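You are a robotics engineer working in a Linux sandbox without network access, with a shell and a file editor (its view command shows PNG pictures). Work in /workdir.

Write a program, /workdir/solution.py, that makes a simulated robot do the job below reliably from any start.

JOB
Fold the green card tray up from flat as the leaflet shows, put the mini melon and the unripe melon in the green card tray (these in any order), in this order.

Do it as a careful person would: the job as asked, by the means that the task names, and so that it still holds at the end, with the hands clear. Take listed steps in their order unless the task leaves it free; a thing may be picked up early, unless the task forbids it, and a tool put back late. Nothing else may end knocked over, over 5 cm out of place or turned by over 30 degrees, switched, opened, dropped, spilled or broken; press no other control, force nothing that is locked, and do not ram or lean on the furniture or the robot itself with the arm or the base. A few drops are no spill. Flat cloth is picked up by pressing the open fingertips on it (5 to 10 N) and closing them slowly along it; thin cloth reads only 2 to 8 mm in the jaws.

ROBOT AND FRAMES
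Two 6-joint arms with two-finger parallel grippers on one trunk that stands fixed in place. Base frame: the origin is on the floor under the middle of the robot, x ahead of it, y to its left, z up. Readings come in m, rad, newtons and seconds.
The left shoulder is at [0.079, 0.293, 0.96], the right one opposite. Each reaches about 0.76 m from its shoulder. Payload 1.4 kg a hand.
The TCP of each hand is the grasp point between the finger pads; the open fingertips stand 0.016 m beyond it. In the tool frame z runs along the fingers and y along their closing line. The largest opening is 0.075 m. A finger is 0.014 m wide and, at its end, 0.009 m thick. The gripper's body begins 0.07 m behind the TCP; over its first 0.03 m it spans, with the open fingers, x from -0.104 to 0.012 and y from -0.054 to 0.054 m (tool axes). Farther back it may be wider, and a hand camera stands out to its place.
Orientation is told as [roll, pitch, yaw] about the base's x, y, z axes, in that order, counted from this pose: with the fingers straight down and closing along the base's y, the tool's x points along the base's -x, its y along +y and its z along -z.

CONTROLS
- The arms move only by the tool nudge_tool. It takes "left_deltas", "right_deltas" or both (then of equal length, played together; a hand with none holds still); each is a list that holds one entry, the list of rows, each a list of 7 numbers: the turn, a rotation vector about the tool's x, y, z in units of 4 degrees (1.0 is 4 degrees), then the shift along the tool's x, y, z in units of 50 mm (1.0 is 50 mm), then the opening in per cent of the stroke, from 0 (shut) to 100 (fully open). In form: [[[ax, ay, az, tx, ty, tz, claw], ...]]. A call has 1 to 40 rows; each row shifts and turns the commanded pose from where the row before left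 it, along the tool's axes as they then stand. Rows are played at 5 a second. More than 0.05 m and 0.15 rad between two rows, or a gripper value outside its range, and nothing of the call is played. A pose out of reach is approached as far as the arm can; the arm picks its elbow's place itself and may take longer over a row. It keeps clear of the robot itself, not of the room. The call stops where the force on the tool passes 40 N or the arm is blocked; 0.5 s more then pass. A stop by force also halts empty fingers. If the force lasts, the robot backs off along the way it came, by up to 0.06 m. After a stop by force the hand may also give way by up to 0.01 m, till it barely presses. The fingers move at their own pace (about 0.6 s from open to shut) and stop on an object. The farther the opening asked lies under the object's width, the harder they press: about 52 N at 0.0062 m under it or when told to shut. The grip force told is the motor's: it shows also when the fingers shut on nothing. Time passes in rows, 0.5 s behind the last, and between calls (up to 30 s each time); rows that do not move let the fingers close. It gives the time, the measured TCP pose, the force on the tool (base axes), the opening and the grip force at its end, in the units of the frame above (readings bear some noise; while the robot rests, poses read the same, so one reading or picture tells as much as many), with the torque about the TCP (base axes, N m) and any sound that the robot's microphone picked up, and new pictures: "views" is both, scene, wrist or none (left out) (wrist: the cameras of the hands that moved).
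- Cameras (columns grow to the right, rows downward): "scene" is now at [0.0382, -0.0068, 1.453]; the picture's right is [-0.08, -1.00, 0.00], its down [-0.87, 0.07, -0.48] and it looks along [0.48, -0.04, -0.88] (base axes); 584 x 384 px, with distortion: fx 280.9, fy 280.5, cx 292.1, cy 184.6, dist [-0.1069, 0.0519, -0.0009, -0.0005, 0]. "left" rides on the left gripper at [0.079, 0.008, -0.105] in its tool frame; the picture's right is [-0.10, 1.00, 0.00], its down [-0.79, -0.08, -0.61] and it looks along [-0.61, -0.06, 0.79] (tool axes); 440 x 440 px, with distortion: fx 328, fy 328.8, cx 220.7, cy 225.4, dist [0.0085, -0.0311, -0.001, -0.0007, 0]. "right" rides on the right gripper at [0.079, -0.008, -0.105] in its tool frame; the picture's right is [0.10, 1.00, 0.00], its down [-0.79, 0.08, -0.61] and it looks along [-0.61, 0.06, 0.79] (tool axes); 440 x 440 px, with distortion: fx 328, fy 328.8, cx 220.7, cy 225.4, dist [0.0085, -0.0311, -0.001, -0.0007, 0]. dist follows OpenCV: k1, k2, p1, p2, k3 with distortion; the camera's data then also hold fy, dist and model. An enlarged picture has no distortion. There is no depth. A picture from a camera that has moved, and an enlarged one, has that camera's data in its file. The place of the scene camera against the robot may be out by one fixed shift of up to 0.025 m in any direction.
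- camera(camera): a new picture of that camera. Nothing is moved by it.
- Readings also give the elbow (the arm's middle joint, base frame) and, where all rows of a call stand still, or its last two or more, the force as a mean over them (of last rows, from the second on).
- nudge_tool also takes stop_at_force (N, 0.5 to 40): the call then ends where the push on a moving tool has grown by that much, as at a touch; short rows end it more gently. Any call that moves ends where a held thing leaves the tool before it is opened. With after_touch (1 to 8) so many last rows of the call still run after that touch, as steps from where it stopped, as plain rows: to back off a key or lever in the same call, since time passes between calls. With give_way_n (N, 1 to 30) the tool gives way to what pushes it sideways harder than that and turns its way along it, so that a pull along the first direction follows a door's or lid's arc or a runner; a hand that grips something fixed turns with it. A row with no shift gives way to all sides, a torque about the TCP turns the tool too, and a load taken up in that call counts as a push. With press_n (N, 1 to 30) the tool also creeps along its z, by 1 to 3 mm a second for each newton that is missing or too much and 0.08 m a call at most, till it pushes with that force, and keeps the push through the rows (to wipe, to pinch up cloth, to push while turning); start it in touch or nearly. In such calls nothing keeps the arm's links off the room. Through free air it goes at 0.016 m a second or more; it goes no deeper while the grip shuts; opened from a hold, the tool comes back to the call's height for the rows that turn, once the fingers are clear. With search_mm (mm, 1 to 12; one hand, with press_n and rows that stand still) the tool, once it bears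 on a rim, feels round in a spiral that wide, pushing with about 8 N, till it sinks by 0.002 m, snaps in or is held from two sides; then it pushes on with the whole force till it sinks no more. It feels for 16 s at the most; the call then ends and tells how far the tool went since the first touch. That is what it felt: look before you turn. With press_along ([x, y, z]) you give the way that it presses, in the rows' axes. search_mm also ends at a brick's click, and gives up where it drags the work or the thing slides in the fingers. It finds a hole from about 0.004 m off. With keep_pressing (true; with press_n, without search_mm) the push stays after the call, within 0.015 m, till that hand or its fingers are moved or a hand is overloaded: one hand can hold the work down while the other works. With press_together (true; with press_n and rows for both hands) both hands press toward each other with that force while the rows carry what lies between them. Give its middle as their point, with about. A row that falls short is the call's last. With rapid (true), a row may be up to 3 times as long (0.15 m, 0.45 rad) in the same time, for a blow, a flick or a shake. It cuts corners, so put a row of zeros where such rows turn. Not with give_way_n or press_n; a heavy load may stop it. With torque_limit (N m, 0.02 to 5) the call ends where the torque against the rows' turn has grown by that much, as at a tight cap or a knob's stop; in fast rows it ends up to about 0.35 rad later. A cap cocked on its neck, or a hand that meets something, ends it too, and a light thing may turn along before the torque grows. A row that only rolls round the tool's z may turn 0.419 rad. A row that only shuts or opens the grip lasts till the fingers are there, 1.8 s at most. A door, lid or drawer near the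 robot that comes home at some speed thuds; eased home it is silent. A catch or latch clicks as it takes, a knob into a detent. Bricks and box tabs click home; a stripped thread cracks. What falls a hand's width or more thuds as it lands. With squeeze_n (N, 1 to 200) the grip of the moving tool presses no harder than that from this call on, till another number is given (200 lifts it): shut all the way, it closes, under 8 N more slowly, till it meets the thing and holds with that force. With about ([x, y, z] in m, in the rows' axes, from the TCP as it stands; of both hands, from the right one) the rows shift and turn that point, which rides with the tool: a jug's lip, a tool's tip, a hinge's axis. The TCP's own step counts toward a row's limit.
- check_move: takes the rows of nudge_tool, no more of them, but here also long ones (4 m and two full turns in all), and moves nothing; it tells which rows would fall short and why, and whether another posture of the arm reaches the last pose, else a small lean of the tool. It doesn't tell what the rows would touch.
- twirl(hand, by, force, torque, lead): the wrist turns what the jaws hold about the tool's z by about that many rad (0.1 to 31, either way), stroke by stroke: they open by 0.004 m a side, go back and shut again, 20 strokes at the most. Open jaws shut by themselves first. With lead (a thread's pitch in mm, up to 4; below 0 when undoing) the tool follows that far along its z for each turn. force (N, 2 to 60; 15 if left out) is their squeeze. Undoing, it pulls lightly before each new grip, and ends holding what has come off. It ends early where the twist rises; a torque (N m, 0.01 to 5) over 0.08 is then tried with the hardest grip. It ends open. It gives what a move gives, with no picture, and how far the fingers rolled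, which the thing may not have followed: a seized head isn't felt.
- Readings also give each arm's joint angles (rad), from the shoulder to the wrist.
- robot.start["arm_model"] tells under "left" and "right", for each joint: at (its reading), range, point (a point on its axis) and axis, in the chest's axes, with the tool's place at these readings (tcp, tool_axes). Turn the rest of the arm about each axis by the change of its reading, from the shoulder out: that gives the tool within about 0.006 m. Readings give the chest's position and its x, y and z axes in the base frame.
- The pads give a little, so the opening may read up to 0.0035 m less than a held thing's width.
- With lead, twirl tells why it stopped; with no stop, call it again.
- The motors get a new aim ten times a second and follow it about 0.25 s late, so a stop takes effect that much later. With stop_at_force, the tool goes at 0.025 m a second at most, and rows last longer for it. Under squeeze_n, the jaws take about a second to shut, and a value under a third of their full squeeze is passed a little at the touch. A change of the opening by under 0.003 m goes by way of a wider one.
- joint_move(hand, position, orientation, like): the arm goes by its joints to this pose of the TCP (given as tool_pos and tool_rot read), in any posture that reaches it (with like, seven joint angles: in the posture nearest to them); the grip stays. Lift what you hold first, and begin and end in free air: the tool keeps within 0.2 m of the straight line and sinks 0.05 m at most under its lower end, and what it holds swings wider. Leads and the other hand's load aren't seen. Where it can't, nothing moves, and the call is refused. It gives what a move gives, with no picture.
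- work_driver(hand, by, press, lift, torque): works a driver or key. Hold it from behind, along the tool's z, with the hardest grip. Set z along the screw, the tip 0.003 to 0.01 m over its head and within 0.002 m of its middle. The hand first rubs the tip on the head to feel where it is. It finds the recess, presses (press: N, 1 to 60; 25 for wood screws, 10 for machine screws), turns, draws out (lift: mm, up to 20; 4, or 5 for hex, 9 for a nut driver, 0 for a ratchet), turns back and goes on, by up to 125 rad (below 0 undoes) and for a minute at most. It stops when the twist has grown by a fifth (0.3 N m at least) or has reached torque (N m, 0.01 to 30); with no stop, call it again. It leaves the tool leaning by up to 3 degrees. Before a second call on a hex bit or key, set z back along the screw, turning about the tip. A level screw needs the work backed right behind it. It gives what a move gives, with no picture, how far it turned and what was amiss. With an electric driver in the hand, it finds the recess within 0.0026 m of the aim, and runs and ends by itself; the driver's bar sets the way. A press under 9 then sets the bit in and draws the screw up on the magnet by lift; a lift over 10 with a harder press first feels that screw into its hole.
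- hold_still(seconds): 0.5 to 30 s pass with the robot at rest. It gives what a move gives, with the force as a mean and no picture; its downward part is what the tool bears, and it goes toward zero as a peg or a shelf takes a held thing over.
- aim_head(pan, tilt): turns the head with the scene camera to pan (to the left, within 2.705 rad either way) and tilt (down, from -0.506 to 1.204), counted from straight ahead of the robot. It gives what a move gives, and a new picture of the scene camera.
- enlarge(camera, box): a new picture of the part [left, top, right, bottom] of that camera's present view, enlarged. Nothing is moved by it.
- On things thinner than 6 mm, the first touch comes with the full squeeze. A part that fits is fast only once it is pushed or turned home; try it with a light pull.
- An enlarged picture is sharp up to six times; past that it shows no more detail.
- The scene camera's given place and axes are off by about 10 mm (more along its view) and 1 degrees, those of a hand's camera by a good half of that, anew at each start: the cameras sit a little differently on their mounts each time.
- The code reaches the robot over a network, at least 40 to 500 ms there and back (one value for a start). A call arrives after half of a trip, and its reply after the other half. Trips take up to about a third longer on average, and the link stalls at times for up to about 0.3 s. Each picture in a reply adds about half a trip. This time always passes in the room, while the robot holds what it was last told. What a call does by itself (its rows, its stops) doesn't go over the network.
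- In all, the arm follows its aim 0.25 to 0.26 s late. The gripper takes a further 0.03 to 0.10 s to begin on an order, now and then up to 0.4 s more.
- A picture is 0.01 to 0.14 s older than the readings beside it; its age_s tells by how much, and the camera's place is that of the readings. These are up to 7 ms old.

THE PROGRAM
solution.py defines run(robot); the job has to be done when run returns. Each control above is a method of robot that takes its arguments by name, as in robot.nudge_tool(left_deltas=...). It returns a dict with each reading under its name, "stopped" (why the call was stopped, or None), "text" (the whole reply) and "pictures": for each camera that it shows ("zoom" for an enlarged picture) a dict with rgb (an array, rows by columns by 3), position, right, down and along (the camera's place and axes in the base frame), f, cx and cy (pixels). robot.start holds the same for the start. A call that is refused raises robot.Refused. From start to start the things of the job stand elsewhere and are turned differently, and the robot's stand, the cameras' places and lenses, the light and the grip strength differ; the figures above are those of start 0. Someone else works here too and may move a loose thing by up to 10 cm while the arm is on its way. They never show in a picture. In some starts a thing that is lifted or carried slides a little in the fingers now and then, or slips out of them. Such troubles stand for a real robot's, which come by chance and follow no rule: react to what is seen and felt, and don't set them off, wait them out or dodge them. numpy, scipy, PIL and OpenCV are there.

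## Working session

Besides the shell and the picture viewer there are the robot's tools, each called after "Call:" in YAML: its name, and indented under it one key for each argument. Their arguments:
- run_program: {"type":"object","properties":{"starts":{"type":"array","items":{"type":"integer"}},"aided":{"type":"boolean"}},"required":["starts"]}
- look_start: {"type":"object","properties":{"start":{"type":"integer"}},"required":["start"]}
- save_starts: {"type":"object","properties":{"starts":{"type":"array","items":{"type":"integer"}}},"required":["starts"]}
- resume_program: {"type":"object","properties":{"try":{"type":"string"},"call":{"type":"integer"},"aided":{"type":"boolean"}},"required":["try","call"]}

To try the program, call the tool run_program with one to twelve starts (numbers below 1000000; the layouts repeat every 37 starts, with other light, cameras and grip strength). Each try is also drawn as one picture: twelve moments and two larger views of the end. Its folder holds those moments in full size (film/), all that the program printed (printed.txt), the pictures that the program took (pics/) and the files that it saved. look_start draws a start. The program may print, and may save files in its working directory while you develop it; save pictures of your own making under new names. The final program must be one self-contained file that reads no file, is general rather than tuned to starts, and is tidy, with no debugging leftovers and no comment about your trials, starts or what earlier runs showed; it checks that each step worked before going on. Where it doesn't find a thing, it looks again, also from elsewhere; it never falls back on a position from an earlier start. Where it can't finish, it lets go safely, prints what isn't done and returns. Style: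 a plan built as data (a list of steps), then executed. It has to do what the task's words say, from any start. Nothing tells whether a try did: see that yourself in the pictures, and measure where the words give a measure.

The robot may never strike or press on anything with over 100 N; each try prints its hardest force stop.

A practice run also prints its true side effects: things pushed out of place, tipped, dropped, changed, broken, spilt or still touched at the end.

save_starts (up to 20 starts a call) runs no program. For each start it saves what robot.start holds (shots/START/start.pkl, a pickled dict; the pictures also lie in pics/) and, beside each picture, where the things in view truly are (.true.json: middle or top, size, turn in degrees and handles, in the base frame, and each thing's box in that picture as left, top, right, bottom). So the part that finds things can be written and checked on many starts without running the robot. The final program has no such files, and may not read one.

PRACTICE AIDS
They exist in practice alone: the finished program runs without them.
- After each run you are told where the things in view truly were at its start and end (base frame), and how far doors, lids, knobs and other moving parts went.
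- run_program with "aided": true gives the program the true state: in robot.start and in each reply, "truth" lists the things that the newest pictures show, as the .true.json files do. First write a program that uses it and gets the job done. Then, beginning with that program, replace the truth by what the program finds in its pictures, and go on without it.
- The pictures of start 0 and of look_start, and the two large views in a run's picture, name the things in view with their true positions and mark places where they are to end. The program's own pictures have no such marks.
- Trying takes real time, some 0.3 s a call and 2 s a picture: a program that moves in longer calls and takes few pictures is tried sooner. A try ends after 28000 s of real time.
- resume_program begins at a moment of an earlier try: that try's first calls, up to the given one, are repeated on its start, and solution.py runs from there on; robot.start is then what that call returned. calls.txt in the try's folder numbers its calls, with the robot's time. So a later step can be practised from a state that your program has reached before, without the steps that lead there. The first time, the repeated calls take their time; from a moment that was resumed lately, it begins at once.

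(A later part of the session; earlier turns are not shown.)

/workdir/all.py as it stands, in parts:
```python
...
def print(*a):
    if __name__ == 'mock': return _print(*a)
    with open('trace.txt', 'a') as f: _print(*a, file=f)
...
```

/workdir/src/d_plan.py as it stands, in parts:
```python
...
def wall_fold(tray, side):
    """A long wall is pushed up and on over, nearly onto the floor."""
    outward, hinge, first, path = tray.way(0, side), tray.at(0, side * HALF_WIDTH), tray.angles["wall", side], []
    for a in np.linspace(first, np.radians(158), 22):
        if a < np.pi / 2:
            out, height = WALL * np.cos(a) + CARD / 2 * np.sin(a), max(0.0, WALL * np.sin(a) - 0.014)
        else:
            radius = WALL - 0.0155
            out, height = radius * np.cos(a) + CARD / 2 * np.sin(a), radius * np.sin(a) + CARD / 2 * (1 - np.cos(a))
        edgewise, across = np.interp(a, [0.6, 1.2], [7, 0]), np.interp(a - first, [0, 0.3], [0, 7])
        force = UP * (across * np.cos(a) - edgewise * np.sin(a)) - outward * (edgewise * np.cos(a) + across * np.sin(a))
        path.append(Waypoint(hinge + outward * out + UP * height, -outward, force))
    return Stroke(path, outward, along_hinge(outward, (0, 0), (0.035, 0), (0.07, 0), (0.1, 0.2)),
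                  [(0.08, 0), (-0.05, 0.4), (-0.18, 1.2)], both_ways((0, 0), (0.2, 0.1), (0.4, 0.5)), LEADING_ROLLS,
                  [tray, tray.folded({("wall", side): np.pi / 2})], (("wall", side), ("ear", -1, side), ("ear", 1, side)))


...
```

Call:
run_program:
  starts: [0,1,3,5,6,11,16,19,29,34]
  aided: true

```text
start 0: the program ran to its end; ended at 415 s after 202 calls; force stops 5, the hardest at 42 N; side effects: none; picture: runs/049_start0/film.png
truly, at the start (base frame, m): green card tray middle [0.282, 0.058, 0.741], turned -44.0 degrees; mini melon middle [0.764, -0.124, 0.772], turned 106.0 degrees; green card tray inside top [0.285, 0.061, 0.743], turned -44.0 degrees; unripe melon middle [0.668, -0.149, 0.772], turned -74.0 degrees; green card tray back wall middle [0.352, 0.131, 0.741], turned to 0.0 degrees (shut 90.0, open 0.0); green card tray right front ear middle [0.322, -0.118, 0.741], turned to 0.0 degrees (shut 90.0, open 0.0); green card tray left back ear middle [0.242, 0.235, 0.741], turned to 0.0 degrees (shut 90.0, open 0.0); green card tray right inner wall middle [0.443, -0.097, 0.741], turned to 0.0 degrees (shut 90.0, open 0.0); green card tray right wall top middle [0.419, -0.073, 0.741], turned to 0.0 degrees (shut 90.0, open 0.0); green card tray right outer wall middle [0.394, -0.049, 0.741], turned to 0.0 degrees (shut 90.0, open 0.0); green card tray right back ear middle [0.46, 0.025, 0.741], turned to 0.0 degrees (shut 90.0, open 0.0); green card tray left outer wall middle [0.171, 0.166, 0.741], turned to 0.0 degrees (shut 90.0, open 0.0); green card tray front wall middle [0.212, -0.014, 0.741], turned to 0.0 degrees (shut 90.0, open 0.0); leaflet middle [0.587, 0.349, 0.873], turned -35.0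 degrees; melon rest middle [0.716, -0.137, 0.744], turned 106.0 degrees
truly, at the end (base frame, m): green card tray middle [0.32, 0.053, 0.742], turned -44.0 degrees; mini melon middle [0.764, -0.124, 0.772], turned 106.0 degrees; green card tray inside top [0.323, 0.056, 0.743], turned -44.0 degrees; unripe melon middle [0.668, -0.149, 0.772], turned -74.0 degrees; green card tray right front ear middle [0.367, -0.117, 0.763], turned to -1.1 degrees (shut 90.0, open 0.0); leaflet middle [0.587, 0.349, 0.873], turned -35.0 degrees; green card tray left back ear middle [0.279, 0.228, 0.751], turned to -0.0 degrees (shut 90.0, open 0.0); green card tray right inner wall middle [0.482, -0.102, 0.742], turned to -0.0 degrees (shut 90.0, open 0.0); green card tray right wall top middle [0.457, -0.078, 0.742], turned to -0.0 degrees (shut 90.0, open 0.0); green card tray right outer wall middle [0.432, -0.054, 0.742], turned to 0.0 degrees (shut 90.0, open 0.0); green card tray front wall middle [0.257, -0.012, 0.765], turned to 45.7 degrees (shut 90.0, open 0.0); green card tray left inner wall middle [0.159, 0.209, 0.742], turned to -0.0 degrees (shut 90.0, open 0.0); green card tray left wall top middle [0.184, 0.185, 0.742], turned to -0.0 degrees (shut 90.0, open 0.0); green card tray left outer wall middle [0.209, 0.161, 0.742], turned to 0.1 degrees (shut 90.0, open 0.0); green card tray back wall middle [0.389, 0.125, 0.752], turned to 18.6 degrees (shut 90.0, open 0.0)
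truly, parts that move: green card tray back wall turns from 90 (shut) to 0 (open) degrees: 0 at the start, 0 to 43.8 on the way, 18.6 at the end; green card tray right front ear turns from 90 (shut) to 0 (open) degrees: 0 at the start, -4.2 to 0.1 on the way, -1.1 at the end; green card tray left back ear turns from 90 (shut) to 0 (open) degrees: 0 at the start, 0 to 0.2 on the way, -0 at the end; green card tray right inner wall turns from 90 (shut) to 0 (open) degrees: 0 at the start, 0 to 0 on the way, -0 at the end; green card tray right wall top turns from 90 (shut) to 0 (open) degrees: 0 at the start, 0 to 0 on the way, -0 at the end; green card tray right outer wall turns from 90 (shut) to 0 (open) degrees: 0 at the start, 0 to 0.3 on the way, 0 at the end; green card tray right back ear turns from 90 (shut) to 0 (open) degrees: 0 at the start, -0.1 to 0 on the way, -0.1 at the end; green card tray left outer wall turns from 90 (shut) to 0 (open) degrees: 0 at the start, 0 to 0.1 on the way, 0.1 at the end

start 1: the program ran to its end; ended at 325 s after 197 calls; force stops 3, the hardest at 40 N; side effects: none; picture: runs/049_start1/film.png
truly, at the start (base frame, m): green card tray middle [0.43, 0.161, 0.741], turned -91.0 degrees; mini melon middle [0.648, -0.127, 0.772], turned 127.0 degrees; green card tray inside top [0.434, 0.161, 0.743], turned -91.0 degrees; unripe melon middle [0.568, -0.185, 0.772], turned -53.0 degrees; green card tray front wall middle [0.329, 0.163, 0.741], turned to 0.0 degrees (shut 90.0, open 0.0); green card tray right front ear middle [0.328, 0.012, 0.741], turned to 0.0 degrees (shut 90.0, open 0.0); green card tray right inner wall middle [0.426, -0.063, 0.741], turned to 0.0 degrees (shut 90.0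, open 0.0); green card tray right wall top middle [0.426, -0.028, 0.741], turned to 0.0 degrees (shut 90.0, open 0.0); green card tray right outer wall middle [0.427, 0.007, 0.741], turned to 0.0 degrees (shut 90.0, open 0.0); green card tray left front ear middle [0.334, 0.314, 0.741], turned to 0.0 degrees (shut 90.0, open 0.0); green card tray back wall middle [0.531, 0.16, 0.741], turned to 0.0 degrees (shut 90.0, open 0.0); green card tray left outer wall middle [0.433, 0.316, 0.741], turned to 0.0 degrees (shut 90.0, open 0.0); green card tray right back ear middle [0.526, 0.009, 0.741], turned to 0.0 degrees (shut 90.0, open 0.0); green card tray left wall top middle [0.434, 0.351, 0.741], turned to 0.0 degrees (shut 90.0, open 0.0); green card tray left back ear middle [0.532, 0.311, 0.741], turned to 0.0 degrees (shut 90.0, open 0.0); green card tray left inner wall middle [0.434, 0.386, 0.741], turned to 0.0 degrees (shut 90.0, open 0.0)
truly, at the end (base frame, m): green card tray middle [0.438, 0.147, 0.741], turned -87.0 degrees; mini melon middle [0.648, -0.127, 0.772], turned 127.0 degrees; green card tray inside top [0.442, 0.147, 0.743], turned -87.0 degrees; unripe melon middle [0.568, -0.185, 0.772], turned -53.0 degrees; green card tray left front ear middle [0.332, 0.293, 0.742], turned to 0.2 degrees (shut 90.0, open 0.0); green card tray left inner wall middle [0.428, 0.371, 0.742], turned to -0.1 degrees (shut 90.0, open 0.0); green card tray left wall top middle [0.43, 0.336, 0.742], turned to -0.2 degrees (shut 90.0, open 0.0); green card tray left outer wall middle [0.431, 0.301, 0.742], turned to 0.2 degrees (shut 90.0, open 0.0); green card tray right inner wall middle [0.448, -0.077, 0.742], turned to -0.0 degrees (shut 90.0, open 0.0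); green card tray left back ear middle [0.53, 0.302, 0.748], turned to -0.0 degrees (shut 90.0, open 0.0); green card tray right wall top middle [0.447, -0.043, 0.742], turned to -0.1 degrees (shut 90.0, open 0.0); green card tray front wall middle [0.338, 0.142, 0.741], turned to -0.0 degrees (shut 90.0, open 0.0); green card tray right front ear middle [0.346, -0.009, 0.742], turned to 0.0 degrees (shut 90.0, open 0.0); green card tray right outer wall middle [0.445, -0.008, 0.742], turned to 0.1 degrees (shut 90.0, open 0.0)
truly, parts that move: green card tray front wall turns from 90 (shut) to 0 (open) degrees: 0 at the start, 0 to 0.9 on the way, -0 at the end; green card tray right front ear turns from 90 (shut) to 0 (open) degrees: 0 at the start, 0 to 0 on the way, 0 at the end; green card tray right inner wall turns from 90 (shut) to 0 (open) degrees: 0 at the start, 0 to 0 on the way, -0 at the end; green card tray right wall top turns from 90 (shut) to 0 (open) degrees: 0 at the start, -0.1 to 0 on the way, -0.1 at the end; green card tray right outer wall turns from 90 (shut) to 0 (open) degrees: 0 at the start, 0 to 0.1 on the way, 0.1 at the end; green card tray left front ear turns from 90 (shut) to 0 (open) degrees: 0 at the start, 0 to 0.2 on the way, 0.2 at the end; green card tray back wall turns from 90 (shut) to 0 (open) degrees: 0 at the start, 0 to 36.6 on the way, 13 at the end; green card tray left outer wall turns from 90 (shut) to 0 (open) degrees: 0 at the start, 0 to 0.3 on the way, 0.2 at the end

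start 3: the program ran to its end; ended at 893 s after 460 calls; force stops 4, the hardest at 43 N; side effects: none; picture: runs/049_start3/film.png
truly, at the start (base frame, m): green card tray middle [0.418, 0.214, 0.741], turned -51.0 degrees; mini melon middle [0.522, -0.119, 0.772], turned -49.0 degrees; green card tray inside top [0.421, 0.217, 0.743], turned -51.0 degrees; unripe melon middle [0.599, -0.055, 0.772], turned 131.0 degrees; green card tray front wall middle [0.34, 0.15, 0.741], turned to 0.0 degrees (shut 90.0, open 0.0); green card tray left front ear middle [0.245, 0.268, 0.741], turned to 0.0 degrees (shut 90.0, open 0.0); green card tray left outer wall middle [0.32, 0.334, 0.741], turned to 0.0 degrees (shut 90.0, open 0.0); green card tray left wall top middle [0.297, 0.361, 0.741], turned to 0.0 degrees (shut 90.0, open 0.0); green card tray back wall middle [0.496, 0.278, 0.741], turned to 0.0 degrees (shut 90.0, open 0.0); green card tray left inner wall middle [0.276, 0.387, 0.741], turned to 0.0 degrees (shut 90.0, open 0.0); green card tray right front ear middle [0.438, 0.035, 0.741], turned to 0.0 degrees (shut 90.0, open 0.0); green card tray left back ear middle [0.399, 0.394, 0.741], turned to 0.0 degrees (shut 90.0, open 0.0); green card tray right outer wall middle [0.517, 0.095, 0.741], turned to 0.0 degrees (shut 90.0, open 0.0); green card tray right wall top middle [0.539, 0.068, 0.741], turned to 0.0 degrees (shut 90.0, open 0.0); green card tray right back ear middle [0.591, 0.161, 0.741], turned to 0.0 degrees (shut 90.0, open 0.0); green card tray right inner wall middle [0.561, 0.041, 0.741], turned to 0.0 degrees (shut 90.0, open 0.0)
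truly, at the end (base frame, m): green card tray middle [0.376, 0.198, 0.741], turned -86.0 degrees; mini melon middle [0.522, -0.119, 0.772], turned -49.0 degrees; green card tray inside top [0.38, 0.199, 0.743], turned -86.0 degrees; unripe melon middle [0.599, -0.055, 0.772], turned 131.0 degrees; green card tray left front ear middle [0.329, 0.314, 0.772], turned to 91.1 degrees (shut 90.0, open 0.0); green card tray left back ear middle [0.406, 0.322, 0.773], turned to 86.8 degrees (shut 90.0, open 0.0); green card tray left inner wall middle [0.36, 0.422, 0.744], turned to 0.7 degrees (shut 90.0, open 0.0); green card tray left wall top middle [0.362, 0.388, 0.742], turned to 0.6 degrees (shut 90.0, open 0.0); green card tray left outer wall middle [0.365, 0.353, 0.742], turned to 0.7 degrees (shut 90.0, open 0.0); leaflet middle [0.565, 0.459, 0.873], turned -44.0 degrees; green card tray front wall middle [0.307, 0.193, 0.773], turned to 89.8 degrees (shut 90.0, open 0.0); green card tray back wall middle [0.446, 0.203, 0.773], turned to 87.3 degrees (shut 90.0, open 0.0); green card tray right wall top middle [0.388, 0.037, 0.794], turned to 52.9 degrees (shut 90.0, open 0.0); green card tray right inner wall middle [0.386, 0.068, 0.807], turned to 58.3 degrees (shut 90.0, open 0.0)
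truly, parts that move: green card tray front wall turns from 90 (shut) to 0 (open) degrees: 0 at the start, 0 to 156.7 on the way, 89.8 at the end; green card tray left front ear turns from 90 (shut) to 0 (open) degrees: 0 at the start, -64.2 to 154.4 on the way, 91.1 at the end; green card tray left outer wall turns from 90 (shut) to 0 (open) degrees: 0 at the start, -4.8 to 0.8 on the way, 0.7 at the end; green card tray left wall top turns from 90 (shut) to 0 (open) degrees: 0 at the start, 0 to 3.6 on the way, 0.6 at the end; green card tray back wall turns from 90 (shut) to 0 (open) degrees: 0 at the start, 0 to 147 on the way, 87.3 at the end; green card tray left inner wall turns from 90 (shut) to 0 (open) degrees: 0 at the start, 0 to 1.4 on the way, 0.7 at the end; green card tray right front ear turns from 90 (shut) to 0 (open) degrees: 0 at the start, -61.2 to 167.1 on the way, 100.2 at the end; green card tray left back ear turns from 90 (shut) to 0 (open) degrees: 0 at the start, -27.9 to 147.4 on the way, 86.8 at the end

start 5: the program ran to its end; ended at 575 s after 230 calls; force stops 2, the hardest at 46 N; side effects: none; picture: runs/049_start5/film.png
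truly, at the start (base frame, m): green card tray middle [0.314, 0.112, 0.741], turned -33.0 degrees; mini melon middle [0.726, -0.048, 0.772], turned 124.0 degrees; green card tray inside top [0.316, 0.116, 0.743], turned -33.0 degrees; unripe melon middle [0.643, -0.102, 0.772], turned -56.0 degrees; green card tray back wall middle [0.369, 0.197, 0.741], turned to 0.0 degrees (shut 90.0, open 0.0); green card tray right back ear middle [0.495, 0.114, 0.741], turned to 0.0 degrees (shut 90.0, open 0.0); green card tray left back ear middle [0.241, 0.277, 0.741], turned to 0.0 degrees (shut 90.0, open 0.0); green card tray right outer wall middle [0.444, 0.028, 0.741], turned to 0.0 degrees (shut 90.0, open 0.0); green card tray front wall middle [0.26, 0.028, 0.741], turned to 0.0 degrees (shut 90.0, open 0.0); green card tray left outer wall middle [0.184, 0.196, 0.741], turned to 0.0 degrees (shut 90.0, open 0.0); green card tray right wall top middle [0.474, 0.009, 0.741], turned to 0.0 degrees (shut 90.0, open 0.0); green card tray left wall top middle [0.155, 0.215, 0.741], turned to 0.0 degrees (shut 90.0, open 0.0); leaflet middle [0.592, 0.311, 0.873], turned -25.0 degrees; green card tray right front ear middle [0.387, -0.053, 0.741], turned to 0.0 degrees (shut 90.0, open 0.0); green card tray right inner wall middle [0.503, -0.009, 0.741], turned to 0.0 degrees (shut 90.0, open 0.0); green card tray left inner wall middle [0.126, 0.234, 0.741], turned to 0.0 degrees (shut 90.0, open 0.0)
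truly, at the end (base frame, m): green card tray middle [0.356, 0.076, 0.741], turned 0.0 degrees; mini melon middle [0.726, -0.048, 0.772], turned 124.0 degrees; green card tray inside top [0.356, 0.08, 0.743], turned 0.0 degrees; unripe melon middle [0.643, -0.102, 0.772], turned -56.0 degrees; leaflet middle [0.596, 0.321, 0.873], turned -26.0 degrees; green card tray back wall middle [0.356, 0.15, 0.773], turned to 80.7 degrees (shut 90.0, open 0.0); green card tray left back ear middle [0.205, 0.151, 0.771], turned to -1.0 degrees (shut 90.0, open 0.0); green card tray front wall middle [0.356, 0.008, 0.773], turned to 93.0 degrees (shut 90.0, open 0.0); green card tray left front ear middle [0.211, -0.009, 0.773], turned to -35.5 degrees (shut 90.0, open 0.0); green card tray right front ear middle [0.501, -0.01, 0.773], turned to -35.5 degrees (shut 90.0, open 0.0)
truly, parts that move: green card tray back wall turns from 90 (shut) to 0 (open) degrees: 0 at the start, 0 to 136.6 on the way, 80.7 at the end; green card tray right back ear turns from 90 (shut) to 0 (open) degrees: 0 at the start, -4 to 5.1 on the way, -1 at the end; green card tray left back ear turns from 90 (shut) to 0 (open) degrees: 0 at the start, -4 to 0 on the way, -1 at the end; green card tray right outer wall turns from 90 (shut) to 0 (open) degrees: 0 at the start, 0 to 0.2 on the way, 0 at the end; green card tray front wall turns from 90 (shut) to 0 (open) degrees: 0 at the start, 0 to 157.2 on the way, 93 at the end; green card tray left outer wall turns from 90 (shut) to 0 (open) degrees: 0 at the start, 0 to 1 on the way, 0 at the end; green card tray right wall top turns from 90 (shut) to 0 (open) degrees: 0 at the start, -0.1 to 0 on the way, 0 at the end; green card tray left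 wall top turns from 90 (shut) to 0 (open) degrees: 0 at the start, -0.2 to 0 on the way, 0 at the end

start 6: the program ran to its end; ended at 400 s after 206 calls; force stops 0; side effects: none; picture: runs/049_start6/film.png
truly, at the start (base frame, m): green card tray middle [0.481, 0.207, 0.741], turned -82.0 degrees; mini melon middle [0.519, -0.167, 0.772], turned -165.0 degrees; green card tray inside top [0.485, 0.208, 0.743], turned -82.0 degrees; unripe melon middle [0.544, -0.263, 0.772], turned 15.0 degrees; green card tray front wall middle [0.382, 0.194, 0.741], turned to 0.0 degrees (shut 90.0, open 0.0); green card tray right front ear middle [0.403, 0.044, 0.741], turned to 0.0 degrees (shut 90.0, open 0.0); green card tray right outer wall middle [0.502, 0.054, 0.741], turned to 0.0 degrees (shut 90.0, open 0.0); green card tray left front ear middle [0.363, 0.343, 0.741], turned to 0.0 degrees (shut 90.0, open 0.0); green card tray right wall top middle [0.507, 0.019, 0.741], turned to 0.0 degrees (shut 90.0, open 0.0); green card tray left outer wall middle [0.46, 0.361, 0.741], turned to 0.0 degrees (shut 90.0, open 0.0); green card tray back wall middle [0.581, 0.221, 0.741], turned to 0.0 degrees (shut 90.0, open 0.0); green card tray right inner wall middle [0.511, -0.015, 0.741], turned to 0.0 degrees (shut 90.0, open 0.0); green card tray left wall top middle [0.456, 0.395, 0.741], turned to 0.0 degrees (shut 90.0, open 0.0); green card tray right back ear middle [0.6, 0.071, 0.741], turned to 0.0 degrees (shut 90.0, open 0.0); green card tray left inner wall middle [0.451, 0.429, 0.741], turned to 0.0 degrees (shut 90.0, open 0.0); green card tray left back ear middle [0.559, 0.37, 0.741], turned to 0.0 degrees (shut 90.0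, open 0.0)
truly, at the end (base frame, m): green card tray middle [0.439, 0.157, 0.741], turned -83.0 degrees; mini melon middle [0.519, -0.167, 0.772], turned -165.0 degrees; green card tray inside top [0.443, 0.157, 0.743], turned -83.0 degrees; unripe melon middle [0.544, -0.263, 0.772], turned 15.0 degrees; green card tray left inner wall middle [0.413, 0.38, 0.742], turned to -0.0 degrees (shut 90.0, open 0.0); green card tray left front ear middle [0.323, 0.295, 0.742], turned to -0.0 degrees (shut 90.0, open 0.0); green card tray left wall top middle [0.417, 0.346, 0.742], turned to -0.0 degrees (shut 90.0, open 0.0); green card tray left outer wall middle [0.421, 0.311, 0.742], turned to 0.0 degrees (shut 90.0, open 0.0); melon rest middle [0.532, -0.215, 0.744], turned -165.0 degrees; green card tray left back ear middle [0.519, 0.319, 0.749], turned to -0.0 degrees (shut 90.0, open 0.0); green card tray right inner wall middle [0.465, -0.066, 0.742], turned to -0.0 degrees (shut 90.0, open 0.0); green card tray front wall middle [0.339, 0.145, 0.742], turned to 0.0 degrees (shut 90.0, open 0.0); green card tray right front ear middle [0.358, -0.005, 0.742], turned to 0.0 degrees (shut 90.0, open 0.0); green card tray right wall top middle [0.461, -0.032, 0.742], turned to -0.0 degrees (shut 90.0, open 0.0)
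truly, parts that move: green card tray front wall turns from 90 (shut) to 0 (open) degrees: 0 at the start, 0 to 0.1 on the way, 0 at the end; green card tray right front ear turns from 90 (shut) to 0 (open) degrees: 0 at the start, 0 to 0 on the way, 0 at the end; green card tray right outer wall turns from 90 (shut) to 0 (open) degrees: 0 at the start, 0 to 0 on the way, 0 at the end; green card tray left front ear turns from 90 (shut) to 0 (open) degrees: 0 at the start, 0 to 0 on the way, -0 at the end; green card tray right wall top turns from 90 (shut) to 0 (open) degrees: 0 at the start, 0 to 0 on the way, -0 at the end; green card tray left outer wall turns from 90 (shut) to 0 (open) degrees: 0 at the start, 0 to 0 on the way, 0 at the end; green card tray back wall turns from 90 (shut) to 0 (open) degrees: 0 at the start, 0 to 38.9 on the way, 15 at the end; green card tray right inner wall turns from 90 (shut) to 0 (open) degrees: 0 at the start, 0 to 0 on the way, -0 at the end

start 11: the program ran to its end; ended at 779 s after 433 calls; force stops 3, the hardest at 42 N; side effects: none; picture: runs/049_start11/film.png
truly, at the start (base frame, m): green card tray middle [0.393, 0.092, 0.741], turned -30.0 degrees; mini melon middle [0.802, -0.215, 0.772], turned 111.0 degrees; green card tray inside top [0.395, 0.095, 0.743], turned -30.0 degrees; unripe melon middle [0.709, -0.25, 0.772], turned -69.0 degrees; leaflet middle [0.55, 0.432, 0.873], turned -43.0 degrees; green card tray left back ear middle [0.312, 0.253, 0.741], turned to 0.0 degrees (shut 90.0, open 0.0); green card tray left inner wall middle [0.199, 0.204, 0.741], turned to 0.0 degrees (shut 90.0, open 0.0); green card tray left wall top middle [0.228, 0.187, 0.741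], turned to 0.0 degrees (shut 90.0, open 0.0); green card tray left outer wall middle [0.259, 0.169, 0.741], turned to 0.0 degrees (shut 90.0, open 0.0); green card tray back wall middle [0.443, 0.179, 0.741], turned to 0.0 degrees (shut 90.0, open 0.0)
truly, at the end (base frame, m): green card tray middle [0.397, 0.089, 0.741], turned -78.0 degrees; mini melon middle [0.802, -0.215, 0.772], turned 111.0 degrees; green card tray inside top [0.4, 0.09, 0.743], turned -78.0 degrees; unripe melon middle [0.709, -0.25, 0.772], turned -69.0 degrees; leaflet middle [0.55, 0.432, 0.873], turned -43.0 degrees; green card tray left inner wall middle [0.35, 0.308, 0.742], turned to -0.0 degrees (shut 90.0, open 0.0); green card tray right wall top middle [0.43, -0.069, 0.794], turned to 51.5 degrees (shut 90.0, open 0.0); green card tray left wall top middle [0.357, 0.274, 0.742], turned to -0.0 degrees (shut 90.0, open 0.0); green card tray right inner wall middle [0.424, -0.04, 0.807], turned to 59.0 degrees (shut 90.0, open 0.0); green card tray left front ear middle [0.334, 0.198, 0.772], turned to 90.5 degrees (shut 90.0, open 0.0); green card tray left back ear middle [0.408, 0.212, 0.771], turned to 92.8 degrees (shut 90.0, open 0.0); green card tray left outer wall middle [0.364, 0.24, 0.742], turned to 0.0 degrees (shut 90.0, open 0.0); green card tray right outer wall middle [0.426, -0.051, 0.766], turned to 51.8 degrees (shut 90.0, open 0.0); green card tray right front ear middle [0.382, -0.03, 0.772], turned to 103.3 degrees (shut 90.0, open 0.0)
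truly, parts that move: green card tray left back ear turns from 90 (shut) to 0 (open) degrees: 0 at the start, -66.7 to 156.7 on the way, 92.8 at the end; green card tray left inner wall turns from 90 (shut) to 0 (open) degrees: 0 at the start, 0 to 0 on the way, -0 at the end; green card tray left wall top turns from 90 (shut) to 0 (open) degrees: 0 at the start, 0 to 0 on the way, -0 at the end; green card tray left outer wall turns from 90 (shut) to 0 (open) degrees: 0 at the start, 0 to 0.2 on the way, 0 at the end; green card tray back wall turns from 90 (shut) to 0 (open) degrees: 0 at the start, 0 to 157.4 on the way, 91.7 at the end; green card tray right front ear turns from 90 (shut) to 0 (open) degrees: 0 at the start, -46.2 to 172 on the way, 103.3 at the end; green card tray front wall turns from 90 (shut) to 0 (open) degrees: 0 at the start, 0 to 151.6 on the way, 89.2 at the end; green card tray left front ear turns from 90 (shut) to 0 (open) degrees: 0 at the start, -46.2 to 153 on the way, 90.5 at the end

start 16: the program ran to its end; ended at 736 s after 373 calls; force stops 0; side effects: none; picture: runs/049_start16/film.png
truly, at the start (base frame, m): green card tray middle [0.316, 0.059, 0.742], turned -63.0 degrees; mini melon middle [0.622, -0.049, 0.773], turned 117.0 degrees; green card tray inside top [0.319, 0.061, 0.743], turned -63.0 degrees; unripe melon middle [0.533, -0.093, 0.773], turned -63.0 degrees; green card tray front wall middle [0.225, 0.014, 0.741], turned to 0.0 degrees (shut 90.0, open 0.0); green card tray left outer wall middle [0.246, 0.198, 0.742], turned to -0.0 degrees (shut 90.0, open 0.0); green card tray left front ear middle [0.159, 0.15, 0.741], turned to 0.0 degrees (shut 90.0, open 0.0);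 green card tray left wall top middle [0.231, 0.229, 0.742], turned to -0.0 degrees (shut 90.0, open 0.0); green card tray back wall middle [0.406, 0.104, 0.742], turned to -0.0 degrees (shut 90.0, open 0.0); green card tray left back ear middle [0.337, 0.239, 0.742], turned to 0.0 degrees (shut 90.0, open 0.0); green card tray left inner wall middle [0.215, 0.26, 0.742], turned to -0.0 degrees (shut 90.0, open 0.0); green card tray right outer wall middle [0.385, -0.079, 0.742], turned to -0.0 degrees (shut 90.0, open 0.0); green card tray right front ear middle [0.294, -0.12, 0.741], turned to -0.0 degrees (shut 90.0, open 0.0); green card tray right wall top middle [0.4, -0.111, 0.742], turned to -0.0 degrees (shut 90.0, open 0.0); green card tray right back ear middle [0.472, -0.031, 0.741], turned to -0.0 degrees (shut 90.0, open 0.0); green card tray right inner wall middle [0.416, -0.141, 0.742], turned to -0.0 degrees (shut 90.0, open 0.0)
truly, at the end (base frame, m): green card tray middle [0.384, 0.055, 0.741], turned -96.0 degrees; mini melon middle [0.623, -0.053, 0.772], turned 118.0 degrees; green card tray inside top [0.388, 0.055, 0.743], turned -96.0 degrees; unripe melon middle [0.534, -0.095, 0.772], turned -63.0 degrees; leaflet middle [0.486, 0.476, 0.873], turned -41.0 degrees; green card tray right wall top middle [0.372, -0.065, 0.806], turned to 69.6 degrees (shut 90.0, open 0.0); green card tray left inner wall middle [0.406, 0.278, 0.742], turned to -0.0 degrees (shut 90.0, open 0.0); green card tray right outer wall middle [0.372, -0.068, 0.773], turned to 89.8 degrees (shut 90.0, open 0.0); green card tray right front ear middle [0.332, -0.061, 0.774], turned to 89.6 degrees (shut 90.0, open 0.0); green card tray right inner wall middle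 [0.372, -0.06, 0.776], turned to 108.5 degrees (shut 90.0, open 0.0); green card tray left front ear middle [0.356, 0.176, 0.774], turned to 93.9 degrees (shut 90.0, open 0.0); green card tray left wall top middle [0.403, 0.244, 0.742], turned to -0.0 degrees (shut 90.0, open 0.0); green card tray right back ear middle [0.41, -0.068, 0.772], turned to 89.6 degrees (shut 90.0, open 0.0); green card tray left outer wall middle [0.399, 0.209, 0.742], turned to 0.0 degrees (shut 90.0, open 0.0); green card tray left back ear middle [0.433, 0.169, 0.772], turned to 91.9 degrees (shut 90.0, open 0.0)
truly, parts that move: green card tray front wall turns from 90 (shut) to 0 (open) degrees: 0 at the start, 0 to 143.6 on the way, 86 at the end; green card tray left outer wall turns from 90 (shut) to 0 (open) degrees: -0 at the start, -0 to -0 on the way, 0 at the end; green card tray left front ear turns from 90 (shut) to 0 (open) degrees: 0 at the start, -19.9 to 158.6 on the way, 93.9 at the end; green card tray left wall top turns from 90 (shut) to 0 (open) degrees: -0 at the start, -0 to -0 on the way, -0 at the end; green card tray back wall turns from 90 (shut) to 0 (open) degrees: -0 at the start, -0 to 151.5 on the way, 89.9 at the end; green card tray left back ear turns from 90 (shut) to 0 (open) degrees: 0 at the start, -46.2 to 155.1 on the way, 91.9 at the end; green card tray left inner wall turns from 90 (shut) to 0 (open) degrees: -0 at the start, -0 to -0 on the way, -0 at the end; green card tray right outer wall turns from 90 (shut) to 0 (open) degrees: -0 at the start, -0 to 90.6 on the way, 89.8 at the end

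start 19: the program ran to its end; ended at 337 s after 197 calls; force stops 0; side effects: none; picture: runs/049_start19/film.png
truly, at the start (base frame, m): green card tray middle [0.516, 0.258, 0.741], turned -112.0 degrees; mini melon middle [0.597, -0.21, 0.772], turned 38.0 degrees; green card tray inside top [0.52, 0.257, 0.743], turned -112.0 degrees; unripe melon middle [0.538, -0.131, 0.772], turned -142.0 degrees; green card tray right inner wall middle [0.434, 0.05, 0.741], turned to 0.0 degrees (shut 90.0, open 0.0); green card tray left front ear middle [0.479, 0.435, 0.741], turned to 0.0 degrees (shut 90.0, open 0.0); green card tray right wall top middle [0.446, 0.082, 0.741], turned to 0.0 degrees (shut 90.0, open 0.0); green card tray front wall middle [0.422, 0.295, 0.741], turned to 0.0 degrees (shut 90.0, open 0.0); green card tray right front ear middle [0.368, 0.154, 0.741], turned to 0.0 degrees (shut 90.0, open 0.0); green card tray right outer wall middle [0.459, 0.114, 0.741], turned to 0.0 degrees (shut 90.0, open 0.0); melon rest middle [0.567, -0.171, 0.744], turned 38.0 degrees; green card tray right back ear middle [0.553, 0.081, 0.741], turned to 0.0 degrees (shut 90.0, open 0.0); green card tray left outer wall middle [0.573, 0.402, 0.741], turned to 0.0 degrees (shut 90.0, open 0.0); green card tray left wall top middle [0.586, 0.435, 0.741], turned to 0.0 degrees (shut 90.0, open 0.0); green card tray left inner wall middle [0.599, 0.467, 0.741], turned to 0.0 degrees (shut 90.0, open 0.0)
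truly, at the end (base frame, m): green card tray middle [0.424, 0.187, 0.741], turned -113.0 degrees; mini melon middle [0.597, -0.21, 0.772], turned 38.0 degrees; green card tray inside top [0.428, 0.186, 0.743], turned -113.0 degrees; unripe melon middle [0.538, -0.131, 0.772], turned -142.0 degrees; green card tray left front ear middle [0.392, 0.365, 0.742], turned to 0.0 degrees (shut 90.0, open 0.0); green card tray front wall middle [0.331, 0.227, 0.742], turned to 0.2 degrees (shut 90.0, open 0.0); green card tray left outer wall middle [0.485, 0.33, 0.742], turned to 0.0 degrees (shut 90.0, open 0.0); green card tray left wall top middle [0.498, 0.362, 0.742], turned to 0.0 degrees (shut 90.0, open 0.0); green card tray left inner wall middle [0.512, 0.394, 0.742], turned to 0.0 degrees (shut 90.0, open 0.0); melon rest middle [0.567, -0.171, 0.744], turned 38.0 degrees; green card tray right inner wall middle [0.336, -0.019, 0.742], turned to 0.0 degrees (shut 90.0, open 0.0); green card tray left back ear middle [0.574, 0.288, 0.749], turned to 0.0 degrees (shut 90.0, open 0.0)
truly, parts that move: green card tray right inner wall turns from 90 (shut) to 0 (open) degrees: 0 at the start, 0 to 0 on the way, 0 at the end; green card tray left front ear turns from 90 (shut) to 0 (open) degrees: 0 at the start, 0 to 0 on the way, 0 at the end; green card tray right wall top turns from 90 (shut) to 0 (open) degrees: 0 at the start, 0 to 0 on the way, 0 at the end; green card tray front wall turns from 90 (shut) to 0 (open) degrees: 0 at the start, 0 to 0.2 on the way, 0.2 at the end; green card tray right front ear turns from 90 (shut) to 0 (open) degrees: 0 at the start, 0 to 0 on the way, -0 at the end; green card tray right outer wall turns from 90 (shut) to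 0 (open) degrees: 0 at the start, 0 to 0 on the way, 0 at the end; green card tray right back ear turns from 90 (shut) to 0 (open) degrees: 0 at the start, 0 to 0 on the way, 0 at the end; green card tray left outer wall turns from 90 (shut) to 0 (open) degrees: 0 at the start, 0 to 0.1 on the way, 0 at the end

start 29: the program ran to its end; ended at 322 s after 171 calls; force stops 0; side effects: none; picture: runs/049_start29/film.png
truly, at the start (base frame, m): green card tray middle [0.408, 0.117, 0.741], turned -32.0 degrees; mini melon middle [0.77, -0.179, 0.772], turned 65.0 degrees; green card tray inside top [0.41, 0.12, 0.743], turned -32.0 degrees; unripe melon middle [0.681, -0.135, 0.772], turned -115.0 degrees; green card tray left outer wall middle [0.276, 0.198, 0.741], turned to 0.0 degrees (shut 90.0, open 0.0); green card tray left wall top middle [0.246, 0.216, 0.741], turned to 0.0 degrees (shut 90.0, open 0.0); green card tray left front ear middle [0.227, 0.112, 0.741], turned to 0.0 degrees (shut 90.0, open 0.0); green card tray left inner wall middle [0.217, 0.234, 0.741], turned to 0.0 degrees (shut 90.0, open 0.0); green card tray left back ear middle [0.331, 0.281, 0.741], turned to 0.0 degrees (shut 90.0, open 0.0); green card tray right front ear middle [0.485, -0.047, 0.741], turned to 0.0 degrees (shut 90.0, open 0.0); green card tray front wall middle [0.355, 0.031, 0.741], turned to 0.0 degrees (shut 90.0, open 0.0); green card tray back wall middle [0.46, 0.203, 0.741], turned to 0.0 degrees (shut 90.0, open 0.0); green card tray right outer wall middle [0.54, 0.036, 0.741], turned to 0.0 degrees (shut 90.0, open 0.0); green card tray right wall top middle [0.57, 0.018, 0.741], turned to 0.0 degrees (shut 90.0, open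 0.0); green card tray right inner wall middle [0.599, 0.0, 0.741], turned to 0.0 degrees (shut 90.0, open 0.0); green card tray right back ear middle [0.588, 0.123, 0.741], turned to 0.0 degrees (shut 90.0, open 0.0)
truly, at the end (base frame, m): green card tray middle [0.405, 0.117, 0.742], turned -31.0 degrees; mini melon middle [0.77, -0.179, 0.772], turned 65.0 degrees; green card tray inside top [0.407, 0.12, 0.743], turned -31.0 degrees; unripe melon middle [0.681, -0.135, 0.772], turned -115.0 degrees; leaflet middle [0.545, 0.428, 0.873], turned -28.0 degrees; green card tray left back ear middle [0.327, 0.279, 0.751], turned to -0.0 degrees (shut 90.0, open 0.0); green card tray left inner wall middle [0.214, 0.233, 0.742], turned to -0.0 degrees (shut 90.0, open 0.0); green card tray left wall top middle [0.243, 0.215, 0.742], turned to -0.0 degrees (shut 90.0, open 0.0); green card tray left outer wall middle [0.273, 0.197, 0.742], turned to 0.0 degrees (shut 90.0, open 0.0); green card tray back wall middle [0.457, 0.201, 0.751], turned to 17.4 degrees (shut 90.0, open 0.0); green card tray right front ear middle [0.482, -0.047, 0.742], turned to 0.0 degrees (shut 90.0, open 0.0)
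truly, parts that move: green card tray left outer wall turns from 90 (shut) to 0 (open) degrees: 0 at the start, 0 to 0 on the way, 0 at the end; green card tray left wall top turns from 90 (shut) to 0 (open) degrees: 0 at the start, 0 to 0 on the way, -0 at the end; green card tray left front ear turns from 90 (shut) to 0 (open) degrees: 0 at the start, 0 to 0 on the way, 0 at the end; green card tray left inner wall turns from 90 (shut) to 0 (open) degrees: 0 at the start, 0 to 0 on the way, -0 at the end; green card tray left back ear turns from 90 (shut) to 0 (open) degrees: 0 at the start, 0 to 0 on the way, -0 at the end; green card tray right front ear turns from 90 (shut) to 0 (open) degrees: 0 at the start, 0 to 0 on the way, 0 at the end; green card tray front wall turns from 90 (shut) to 0 (open) degrees: 0 at the start, 0 to 0 on the way, -0 at the end; green card tray back wall turns from 90 (shut) to 0 (open) degrees: 0 at the start, 0 to 42 on the way, 17.4 at the end

start 34: the program ran to its end; ended at 796 s after 381 calls; force stops 0; side effects: none; picture: runs/049_start34/film.png
truly, at the start (base frame, m): green card tray middle [0.355, 0.251, 0.741], turned -13.0 degrees; mini melon middle [0.666, -0.013, 0.772], turned -119.0 degrees; green card tray inside top [0.356, 0.255, 0.743], turned -13.0 degrees; unripe melon middle [0.752, -0.062, 0.772], turned 61.0 degrees; green card tray front wall middle [0.333, 0.153, 0.741], turned to 0.0 degrees (shut 90.0, open 0.0); green card tray back wall middle [0.377, 0.349, 0.741], turned to 0.0 degrees (shut 90.0, open 0.0); green card tray left outer wall middle [0.204, 0.285, 0.741], turned to 0.0 degrees (shut 90.0, open 0.0); green card tray left front ear middle [0.186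, 0.188, 0.741], turned to 0.0 degrees (shut 90.0, open 0.0); green card tray left wall top middle [0.17, 0.293, 0.741], turned to 0.0 degrees (shut 90.0, open 0.0); green card tray left back ear middle [0.23, 0.381, 0.741], turned to 0.0 degrees (shut 90.0, open 0.0); green card tray right outer wall middle [0.506, 0.217, 0.741], turned to 0.0 degrees (shut 90.0, open 0.0); green card tray right front ear middle [0.48, 0.121, 0.741], turned to 0.0 degrees (shut 90.0, open 0.0); green card tray left inner wall middle [0.137, 0.301, 0.741], turned to 0.0 degrees (shut 90.0, open 0.0); green card tray right wall top middle [0.54, 0.209, 0.741], turned to 0.0 degrees (shut 90.0, open 0.0); green card tray right back ear middle [0.524, 0.314, 0.741], turned to 0.0 degrees (shut 90.0, open 0.0); green card tray right inner wall middle [0.574, 0.201, 0.741], turned to 0.0 degrees (shut 90.0, open 0.0)
truly, at the end (base frame, m): green card tray middle [0.403, 0.199, 0.741], turned -87.0 degrees; mini melon middle [0.666, -0.013, 0.772], turned -119.0 degrees; green card tray inside top [0.407, 0.2, 0.743], turned -87.0 degrees; unripe melon middle [0.752, -0.062, 0.772], turned 61.0 degrees; green card tray left front ear middle [0.356, 0.317, 0.774], turned to 90.0 degrees (shut 90.0, open 0.0); green card tray left back ear middle [0.438, 0.319, 0.775], turned to 94.4 degrees (shut 90.0, open 0.0); green card tray left inner wall middle [0.39, 0.423, 0.743], turned to -0.0 degrees (shut 90.0, open 0.0); green card tray left wall top middle [0.392, 0.389, 0.742], turned to -0.0 degrees (shut 90.0, open 0.0); green card tray left outer wall middle [0.394, 0.354, 0.742], turned to 0.6 degrees (shut 90.0, open 0.0); green card tray front wall middle [0.332, 0.195, 0.773],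 turned to 84.8 degrees (shut 90.0, open 0.0); leaflet middle [0.604, 0.468, 0.873], turned -44.0 degrees; green card tray back wall middle [0.475, 0.204, 0.773], turned to 84.4 degrees (shut 90.0, open 0.0); green card tray right wall top middle [0.413, 0.037, 0.794], turned to 35.9 degrees (shut 90.0, open 0.0); green card tray right inner wall middle [0.411, 0.064, 0.812], turned to 64.4 degrees (shut 90.0, open 0.0)
truly, parts that move: green card tray front wall turns from 90 (shut) to 0 (open) degrees: 0 at the start, 0 to 142.8 on the way, 84.8 at the end; green card tray back wall turns from 90 (shut) to 0 (open) degrees: 0 at the start, 0 to 142.1 on the way, 84.4 at the end; green card tray left outer wall turns from 90 (shut) to 0 (open) degrees: 0 at the start, 0 to 0.7 on the way, 0.6 at the end; green card tray left front ear turns from 90 (shut) to 0 (open) degrees: 0 at the start, -17.8 to 152.3 on the way, 90 at the end; green card tray left wall top turns from 90 (shut) to 0 (open) degrees: 0 at the start, 0 to 0 on the way, -0 at the end; green card tray left back ear turns from 90 (shut) to 0 (open) degrees: 0 at the start, -15.1 to 159.7 on the way, 94.4 at the end; green card tray right outer wall turns from 90 (shut) to 0 (open) degrees: 0 at the start, 0 to 90.5 on the way, 51.7 at the end; green card tray right front ear turns from 90 (shut) to 0 (open) degrees: 0 at the start, -17.8 to 155.5 on the way, 88.9 at the end
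```

```bash
cd /workdir && cat > tr.py <<'E'
"""tr.py RUN STARTS [from-regex [to-regex]] : one line per step"""
import sys,re
run=sys.argv[1]
for s in sys.argv[2].split(','):
    t=open(f'/workdir/runs/{run}_start{s}/trace.txt').read()
    t=re.sub(r'\[-1 E[^]]* O-?[01] I-?[012](\(t-?[01]\))?\](?= ?\[\+1 E[^]]* O\d\d)','',t); t=re.sub(r' O-?[01] I-?[012](\(t-?[012]\))?','',t)
    t=re.sub(r'\. +',' ',t); t=t.replace('.]',']'); t=re.sub(r'\[ +','[',t); t=re.sub(r'(w\d+) \(0\.[0-9,.-]*\)',r'\1',t); t=re.sub(r' +',' ',t)
    if '-v' not in sys.argv: t=re.sub(r's\d\.\d\dW? e\[[^]]*\] off [^\n]*?true ','',t)
    t=re.sub(r'stopped in row (\d+) \((\w)\w+ hand\): the force on the tool passed its limit at (\d+) N[^\n]*',r'row\1 \2 \3N',t)
    t=re.sub(r'Trouble in trying to [^:]*:','!!',t); t=t.replace(' the ',' ').replace(' long wall',' W').replace('posture ','').replace('0.','.')
    steps=[re.sub(r'\n ?','; ',x.strip()) for x in t.split('== ')]
    a=[x for x in sys.argv[3:] if x!='-v']; on=not a
    print('---',s)
    for x in steps:
        if a and re.search(a[0],x): on=True
        if len(a)>1 and on and re.search(a[1],x): break
        if on: print(x[:520])
E
python3 tr.py 049 1,6,19,29
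```

```text
--- 1
survey (.437,.163,-92) W1,-1 share .93 9mm scene [-1 -14 11 0 -5 -14] mounts {'l': 3, 'r': 3}; melons m [.655 -.128 .77 ] off [7 -1 -2] -7 u [.562 -.186 .784] off [-6 -1 12] -2; leaflet [.637 .164] 2 False
#23 28s lift far W; aim r e[5 -12 -6]; aim l e[-0 -3 1]; hold [3 -25] l at [-3 132 -1] z(-.00,.10) x-0; at edge -2 dz -2 l [0 144 -3] F[-3 2 7] w0; lifted l [-1 123 37] F[0 13 -2] w0 W0,37 ; SEE l (.431,.162,-91) W0,13 e[-1 -1 0]
#46 89s lift near W; aim l e[1 -4 4]; aim r e[4 -1 -2]; hold [1 23] r at [-1 -137 2] z(-.25,-.10) x-1; at edge -7 dz -4 r [10 -153 -3] F[-1 -12 -3] w0; lifted r [1 -88 48] F[1 -0 0] w0 W0,13 ; SEE r (.431,.161,-91) W0,13 e[7 -6 -6]
#75 138s lift near W; aim r e[5 -3 -4]; hold [1 23] r at [-3 -137 4] z(-.25,-.10) x-1; at edge 5 dz 5 r [7 -142 8] F[-1 -10 6] w0; STOP #87 row4 l 40N; !! right hand was stopped: row4 l 40N; SHORT call 89 1.8s for 10 rows; SEE l (.435,.156,-90) W1,13 e[-2 2 3]
#98 170s lift near W; aim l e[1 -5 4]; aim r e[5 -2 -4]; hold [2 22] r at [23 -137 4] z(-.13,-.10) x-1; at edge 4 dz 5 r [24 -142 7] F[-10 -2 1] w0; STOP #115 row3 l 40N; !! right hand was stopped: row3 l 40N; SHORT call 117 1.6s for 10 rows; SEE l (.436,.152,-89) W0,13 e[-2 2 3]
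#126 214s lift near W; aim l e[1 -4 4]; aim r e[5 -2 -5]; hold [2 23] r at [23 -137 5] z(-.13,-.10) x-1; at edge 6 dz 4 r [35 -140 8] F[3 -9 -1] w0; STOP #146 row3 l 40N; !! right hand was stopped: row3 l 40N; SHORT call 148 2.2s for 10 rows; SEE l (.439,.148,-87) W0,13 e[-2 1 3]
#157 260s lift near W; aim l e[1 -4 4]; !! right hand did not get where it was sent; SEE l (.438,.147,-87) W0,13 e[-3 2 3]
#175 290s lift near W; aim l e[0 -4 4]; SHORT call 183 4.4s for 22 rows; !! joint_move was refused: it found no way there; nothing moved; SHORT call 186 .8s for 2 rows; SEE l (.438,.147,-87) W0,13 e[-2 2 3]; Stopped: could not lift near W Not done: raise Ws; turn ears in; close right end; close left end; put melons in tray.
--- 6
survey (.483,.211,-82) W0,-2 share .91 6mm scene [-7 10 2 -5 3 2] mounts {'l': 3, 'r': 3}; melons m [.527 -.161 .771] off [8 6 -1] 2 u [.553 -.256 .773] off [9 7 1] 0; leaflet [.726 .378] 3 False
#23 drag to (.423,.151,-82) W; aim l e[0 0 2]; SEE l (.439,.159,-83) W0,0 e[1 -0 3]
#36 90s lift far W; aim r e[-0 -3 -5]; aim l e[2 -0 2]; hold [1 -27] l at [-1 130 -2] z(-.00,.10) x-0; at edge -3 dz -0 l [3 142 -1] F[-0 10 8] w0; lifted l [3 121 39] F[1 12 -2] w0 W0,39 ; SEE l (.440,.159,-83) W0,15 e[0 -0 2]
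#59 129s lift near W; aim l e[1 -2 1]; !! joint_move was refused: it found no way there; nothing moved; SHORT call 74 .8s for 4 rows; SEE l (.440,.159,-83) W0,15 e[-2 3 3]
#83 183s lift near W; aim l e[1 -2 2]; aim r e[0 0 0]; hold [0 23] r at [25 -132 0] z(-.13,-.10) x-1; !! right hand did not get down to its place; SHORT call 105 1.5s for 17 rows; SEE l (.440,.159,-83) W0,15 e[-3 3 3]
#113 230s lift near W; aim l e[2 -1 1]; !! right hand did not get where it was sent; SHORT call 125 .9s for 4 rows; SEE l (.440,.158,-83) W0,15 e[-3 3 3]
#134 269s lift near W; aim l e[2 -2 2]; aim r e[0 0 0]; hold [-0 23] r at [25 -132 0] z(-.13,-.10) x-1; !! right hand did not get down to its place; SHORT call 152 2.0s for 10 rows; SHORT call 156 1.5s for 17 rows; SEE l (.439,.158,-83) W0,15 e[-3 3 3]
#163 317s lift near W; aim l e[1 -1 1]; !! right hand did not get where it was sent; SHORT call 175 .8s for 4 rows; SEE l (.439,.158,-83) W0,15 e[-3 3 3]
#184 356s lift near W; aim l e[1 -1 1]; !! joint_move was refused: it found no way there; nothing moved; SHORT call 195 .9s for 4 rows; SEE l (.439,.157,-83) W0,15 e[-3 3 3]; Stopped: could not lift near W Not done: raise Ws; turn ears in; close right end; close left end; put melons in tray.
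--- 19
survey (.517,.259,-112) W3,-2 [+1 E-1,-2] share .92 3mm scene [-17 10 -9 -16 -17 8] mounts {'l': 3, 'r': 3}; melons m [.6 -.21 .771] off [3 0 -1] 1 u [.539 -.129 .772] off [1 2 0] -0; leaflet [.719 .398] 0 False
#23 drag to (.427,.169,-112) ; aim l e[-6 -7 4]; SEE l (.462,.200,-112) W0,0 e[-6 -4 3]
#36 drag to (.432,.140,-112) ; aim l e[-6 -7 3]; SEE l (.442,.153,-112) W0,0 e[-5 -3 2]
#49 113s lift far W; aim r e[2 -12 1]; aim l e[-1 3 1]; hold [87 -24] l at [52 134 -1] z(.13,.19) x-1; at edge -3 dz 2 l [54 146 3] F[-1 5 5] w0; lifted l [54 123 44] F[0 11 -2] w0 W0,39 ; SEE l (.442,.153,-112) W0,15 e[-1 1 1]
#72 drag to (.442,.123,-112) ; aim l e[4 0 4]; SEE l (.443,.130,-111) W0,15 e[3 0 4]
#89 drag to (.413,.190,-111) ; aim l e[3 -1 3]; SEE l (.425,.188,-113) W0,15 e[3 1 1]
#102 218s lift near W; aim l e[-3 -4 3]; SHORT call 110 4.4s for 27 rows; !! right hand did not get where it was sent; SHORT call 116 2.1s for 19 rows; SEE l (.424,.188,-113) W0,15 e[-5 -1 0]
#124 259s lift near W; aim l e[-2 -2 3]; SHORT call 132 5.1s for 28 rows; !! right hand did not get where it was sent; SHORT call 138 1.6s for 21 rows; SHORT call 141 .9s for 16 rows; SEE l (.424,.187,-113) W0,15 e[-2 -5 1]
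#145 288s lift near W; SHORT call 147 1.0s for 16 rows; !! right hand did not get where it was sent; SHORT call 152 1.2s for 16 rows; SHORT call 155 .9s for 16 rows; SEE l (.424,.187,-113) W0,15 e[-2 -3 2]
#159 301s lift near W; SHORT call 161 .9s for 14 rows; !! right hand did not get where it was sent; SEE l (.424,.187,-113) W0,15 e[-2 -3 2]
#170 309s lift near W; !! joint_move was refused: it found no way there; nothing moved; SEE l (.424,.187,-113) W0,15 e[-2 -4 2]
#180 316s lift near W; !! joint_move was refused: it found no way there; nothing moved; SEE l (.424,.187,-113) W0,15 e[-2 -3 2]; Stopped: could not lift near W Not done: raise Ws; turn ears in; close right end; close left end; put melons in tray.
--- 29
survey (.415,.113,-31) W1,-2 [-1 E2,-1] share .93 10mm scene [-3 4 -3 2 -22 4] mounts {'l': 3, 'r': 3}; melons m [.776 -.18 .771] off [6 -1 -1] -0 u [.687 -.136 .772] off [6 -1 -0] 1; leaflet [.506 .342] 60 [-.006 .001]
#23 37s lift far W; aim r e[-4 -5 -2]; aim l e[-3 4 2]; hold [-1 -25] l at [4 131 -2] z(-.00,.10) x-180; at edge 7 dz -1 l [6 133 -1] F[-1 4 5] w0; lifted l [7 114 43] F[6 10 0] w0 W0,42 ; SEE l (.408,.118,-32) W0,18 e[-2 3 -1]
#46 106s lift near W; aim l e[-3 7 3]; aim r e[-3 -2 0]; hold [-3 22] r at [1 -129 -0] z(.00,-.10) x180; at edge 0 dz -6 r [3 -137 -5] F[-1 -11 -5] w0; lifted r [5 -75 46] F[-0 -3 -0] w0 W0,18 ; SEE r (.407,.118,-32) W0,17 e[-4 -4 2]
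#74 157s lift near W; aim r e[-4 -2 -0]; hold [-3 22] r at [2 -129 0] z(.00,-.10) x180; at edge 1 dz -6 r [4 -137 -4] F[1 -4 -1] w0; lifted r [7 -74 47] F[-1 0 -1] w0 W0,17 ; SEE r (.407,.118,-31) W0,17 e[-3 -4 2]
#92 186s lift near W; aim r e[-2 -4 0]; hold [-3 22] r at [-0 -128 -0] z(.00,-.10) x180; at edge -0 dz -6 r [2 -137 -4] F[-2 -11 -5] w0; lifted r [5 -73 46] F[-1 -4 1] w0 W0,17 ; SEE r (.406,.117,-31) W0,17 e[-4 -3 3]
#110 216s lift near W; aim r e[-2 -3 0]; hold [-3 23] r at [1 -129 -0] z(.00,-.10) x180; at edge 2 dz -6 r [3 -136 -4] F[1 -2 -4] w0; lifted r [5 -75 47] F[-1 -3 0] w0 W0,17 ; SEE r (.406,.117,-31) W0,17 e[-3 -4 2]
#128 245s lift near W; aim r e[-2 -3 -0]; hold [-3 22] r at [1 -129 0] z(.00,-.10) x180; at edge 2 dz -6 r [3 -136 -4] F[-0 -5 -5] w0; lifted r [4 -74 46] F[-1 -5 0] w0 W0,17 ; SEE r (.406,.117,-31) W0,17 e[-3 -4 2]
#146 275s lift near W; aim r e[-3 -3 0]; hold [-2 22] r at [1 -129 -0] z(.00,-.10) x180; at edge 3 dz -6 r [3 -135 -3] F[-1 -10 -5] w0; lifted r [5 -74 46] F[0 -2 -0] w0 W0,17 ; SEE r (.405,.117,-31) W0,17 e[-4 -3 2]; Stopped: could not lift near W Not done: raise Ws; turn ears in; close right end; close left end; put melons in tray.
```

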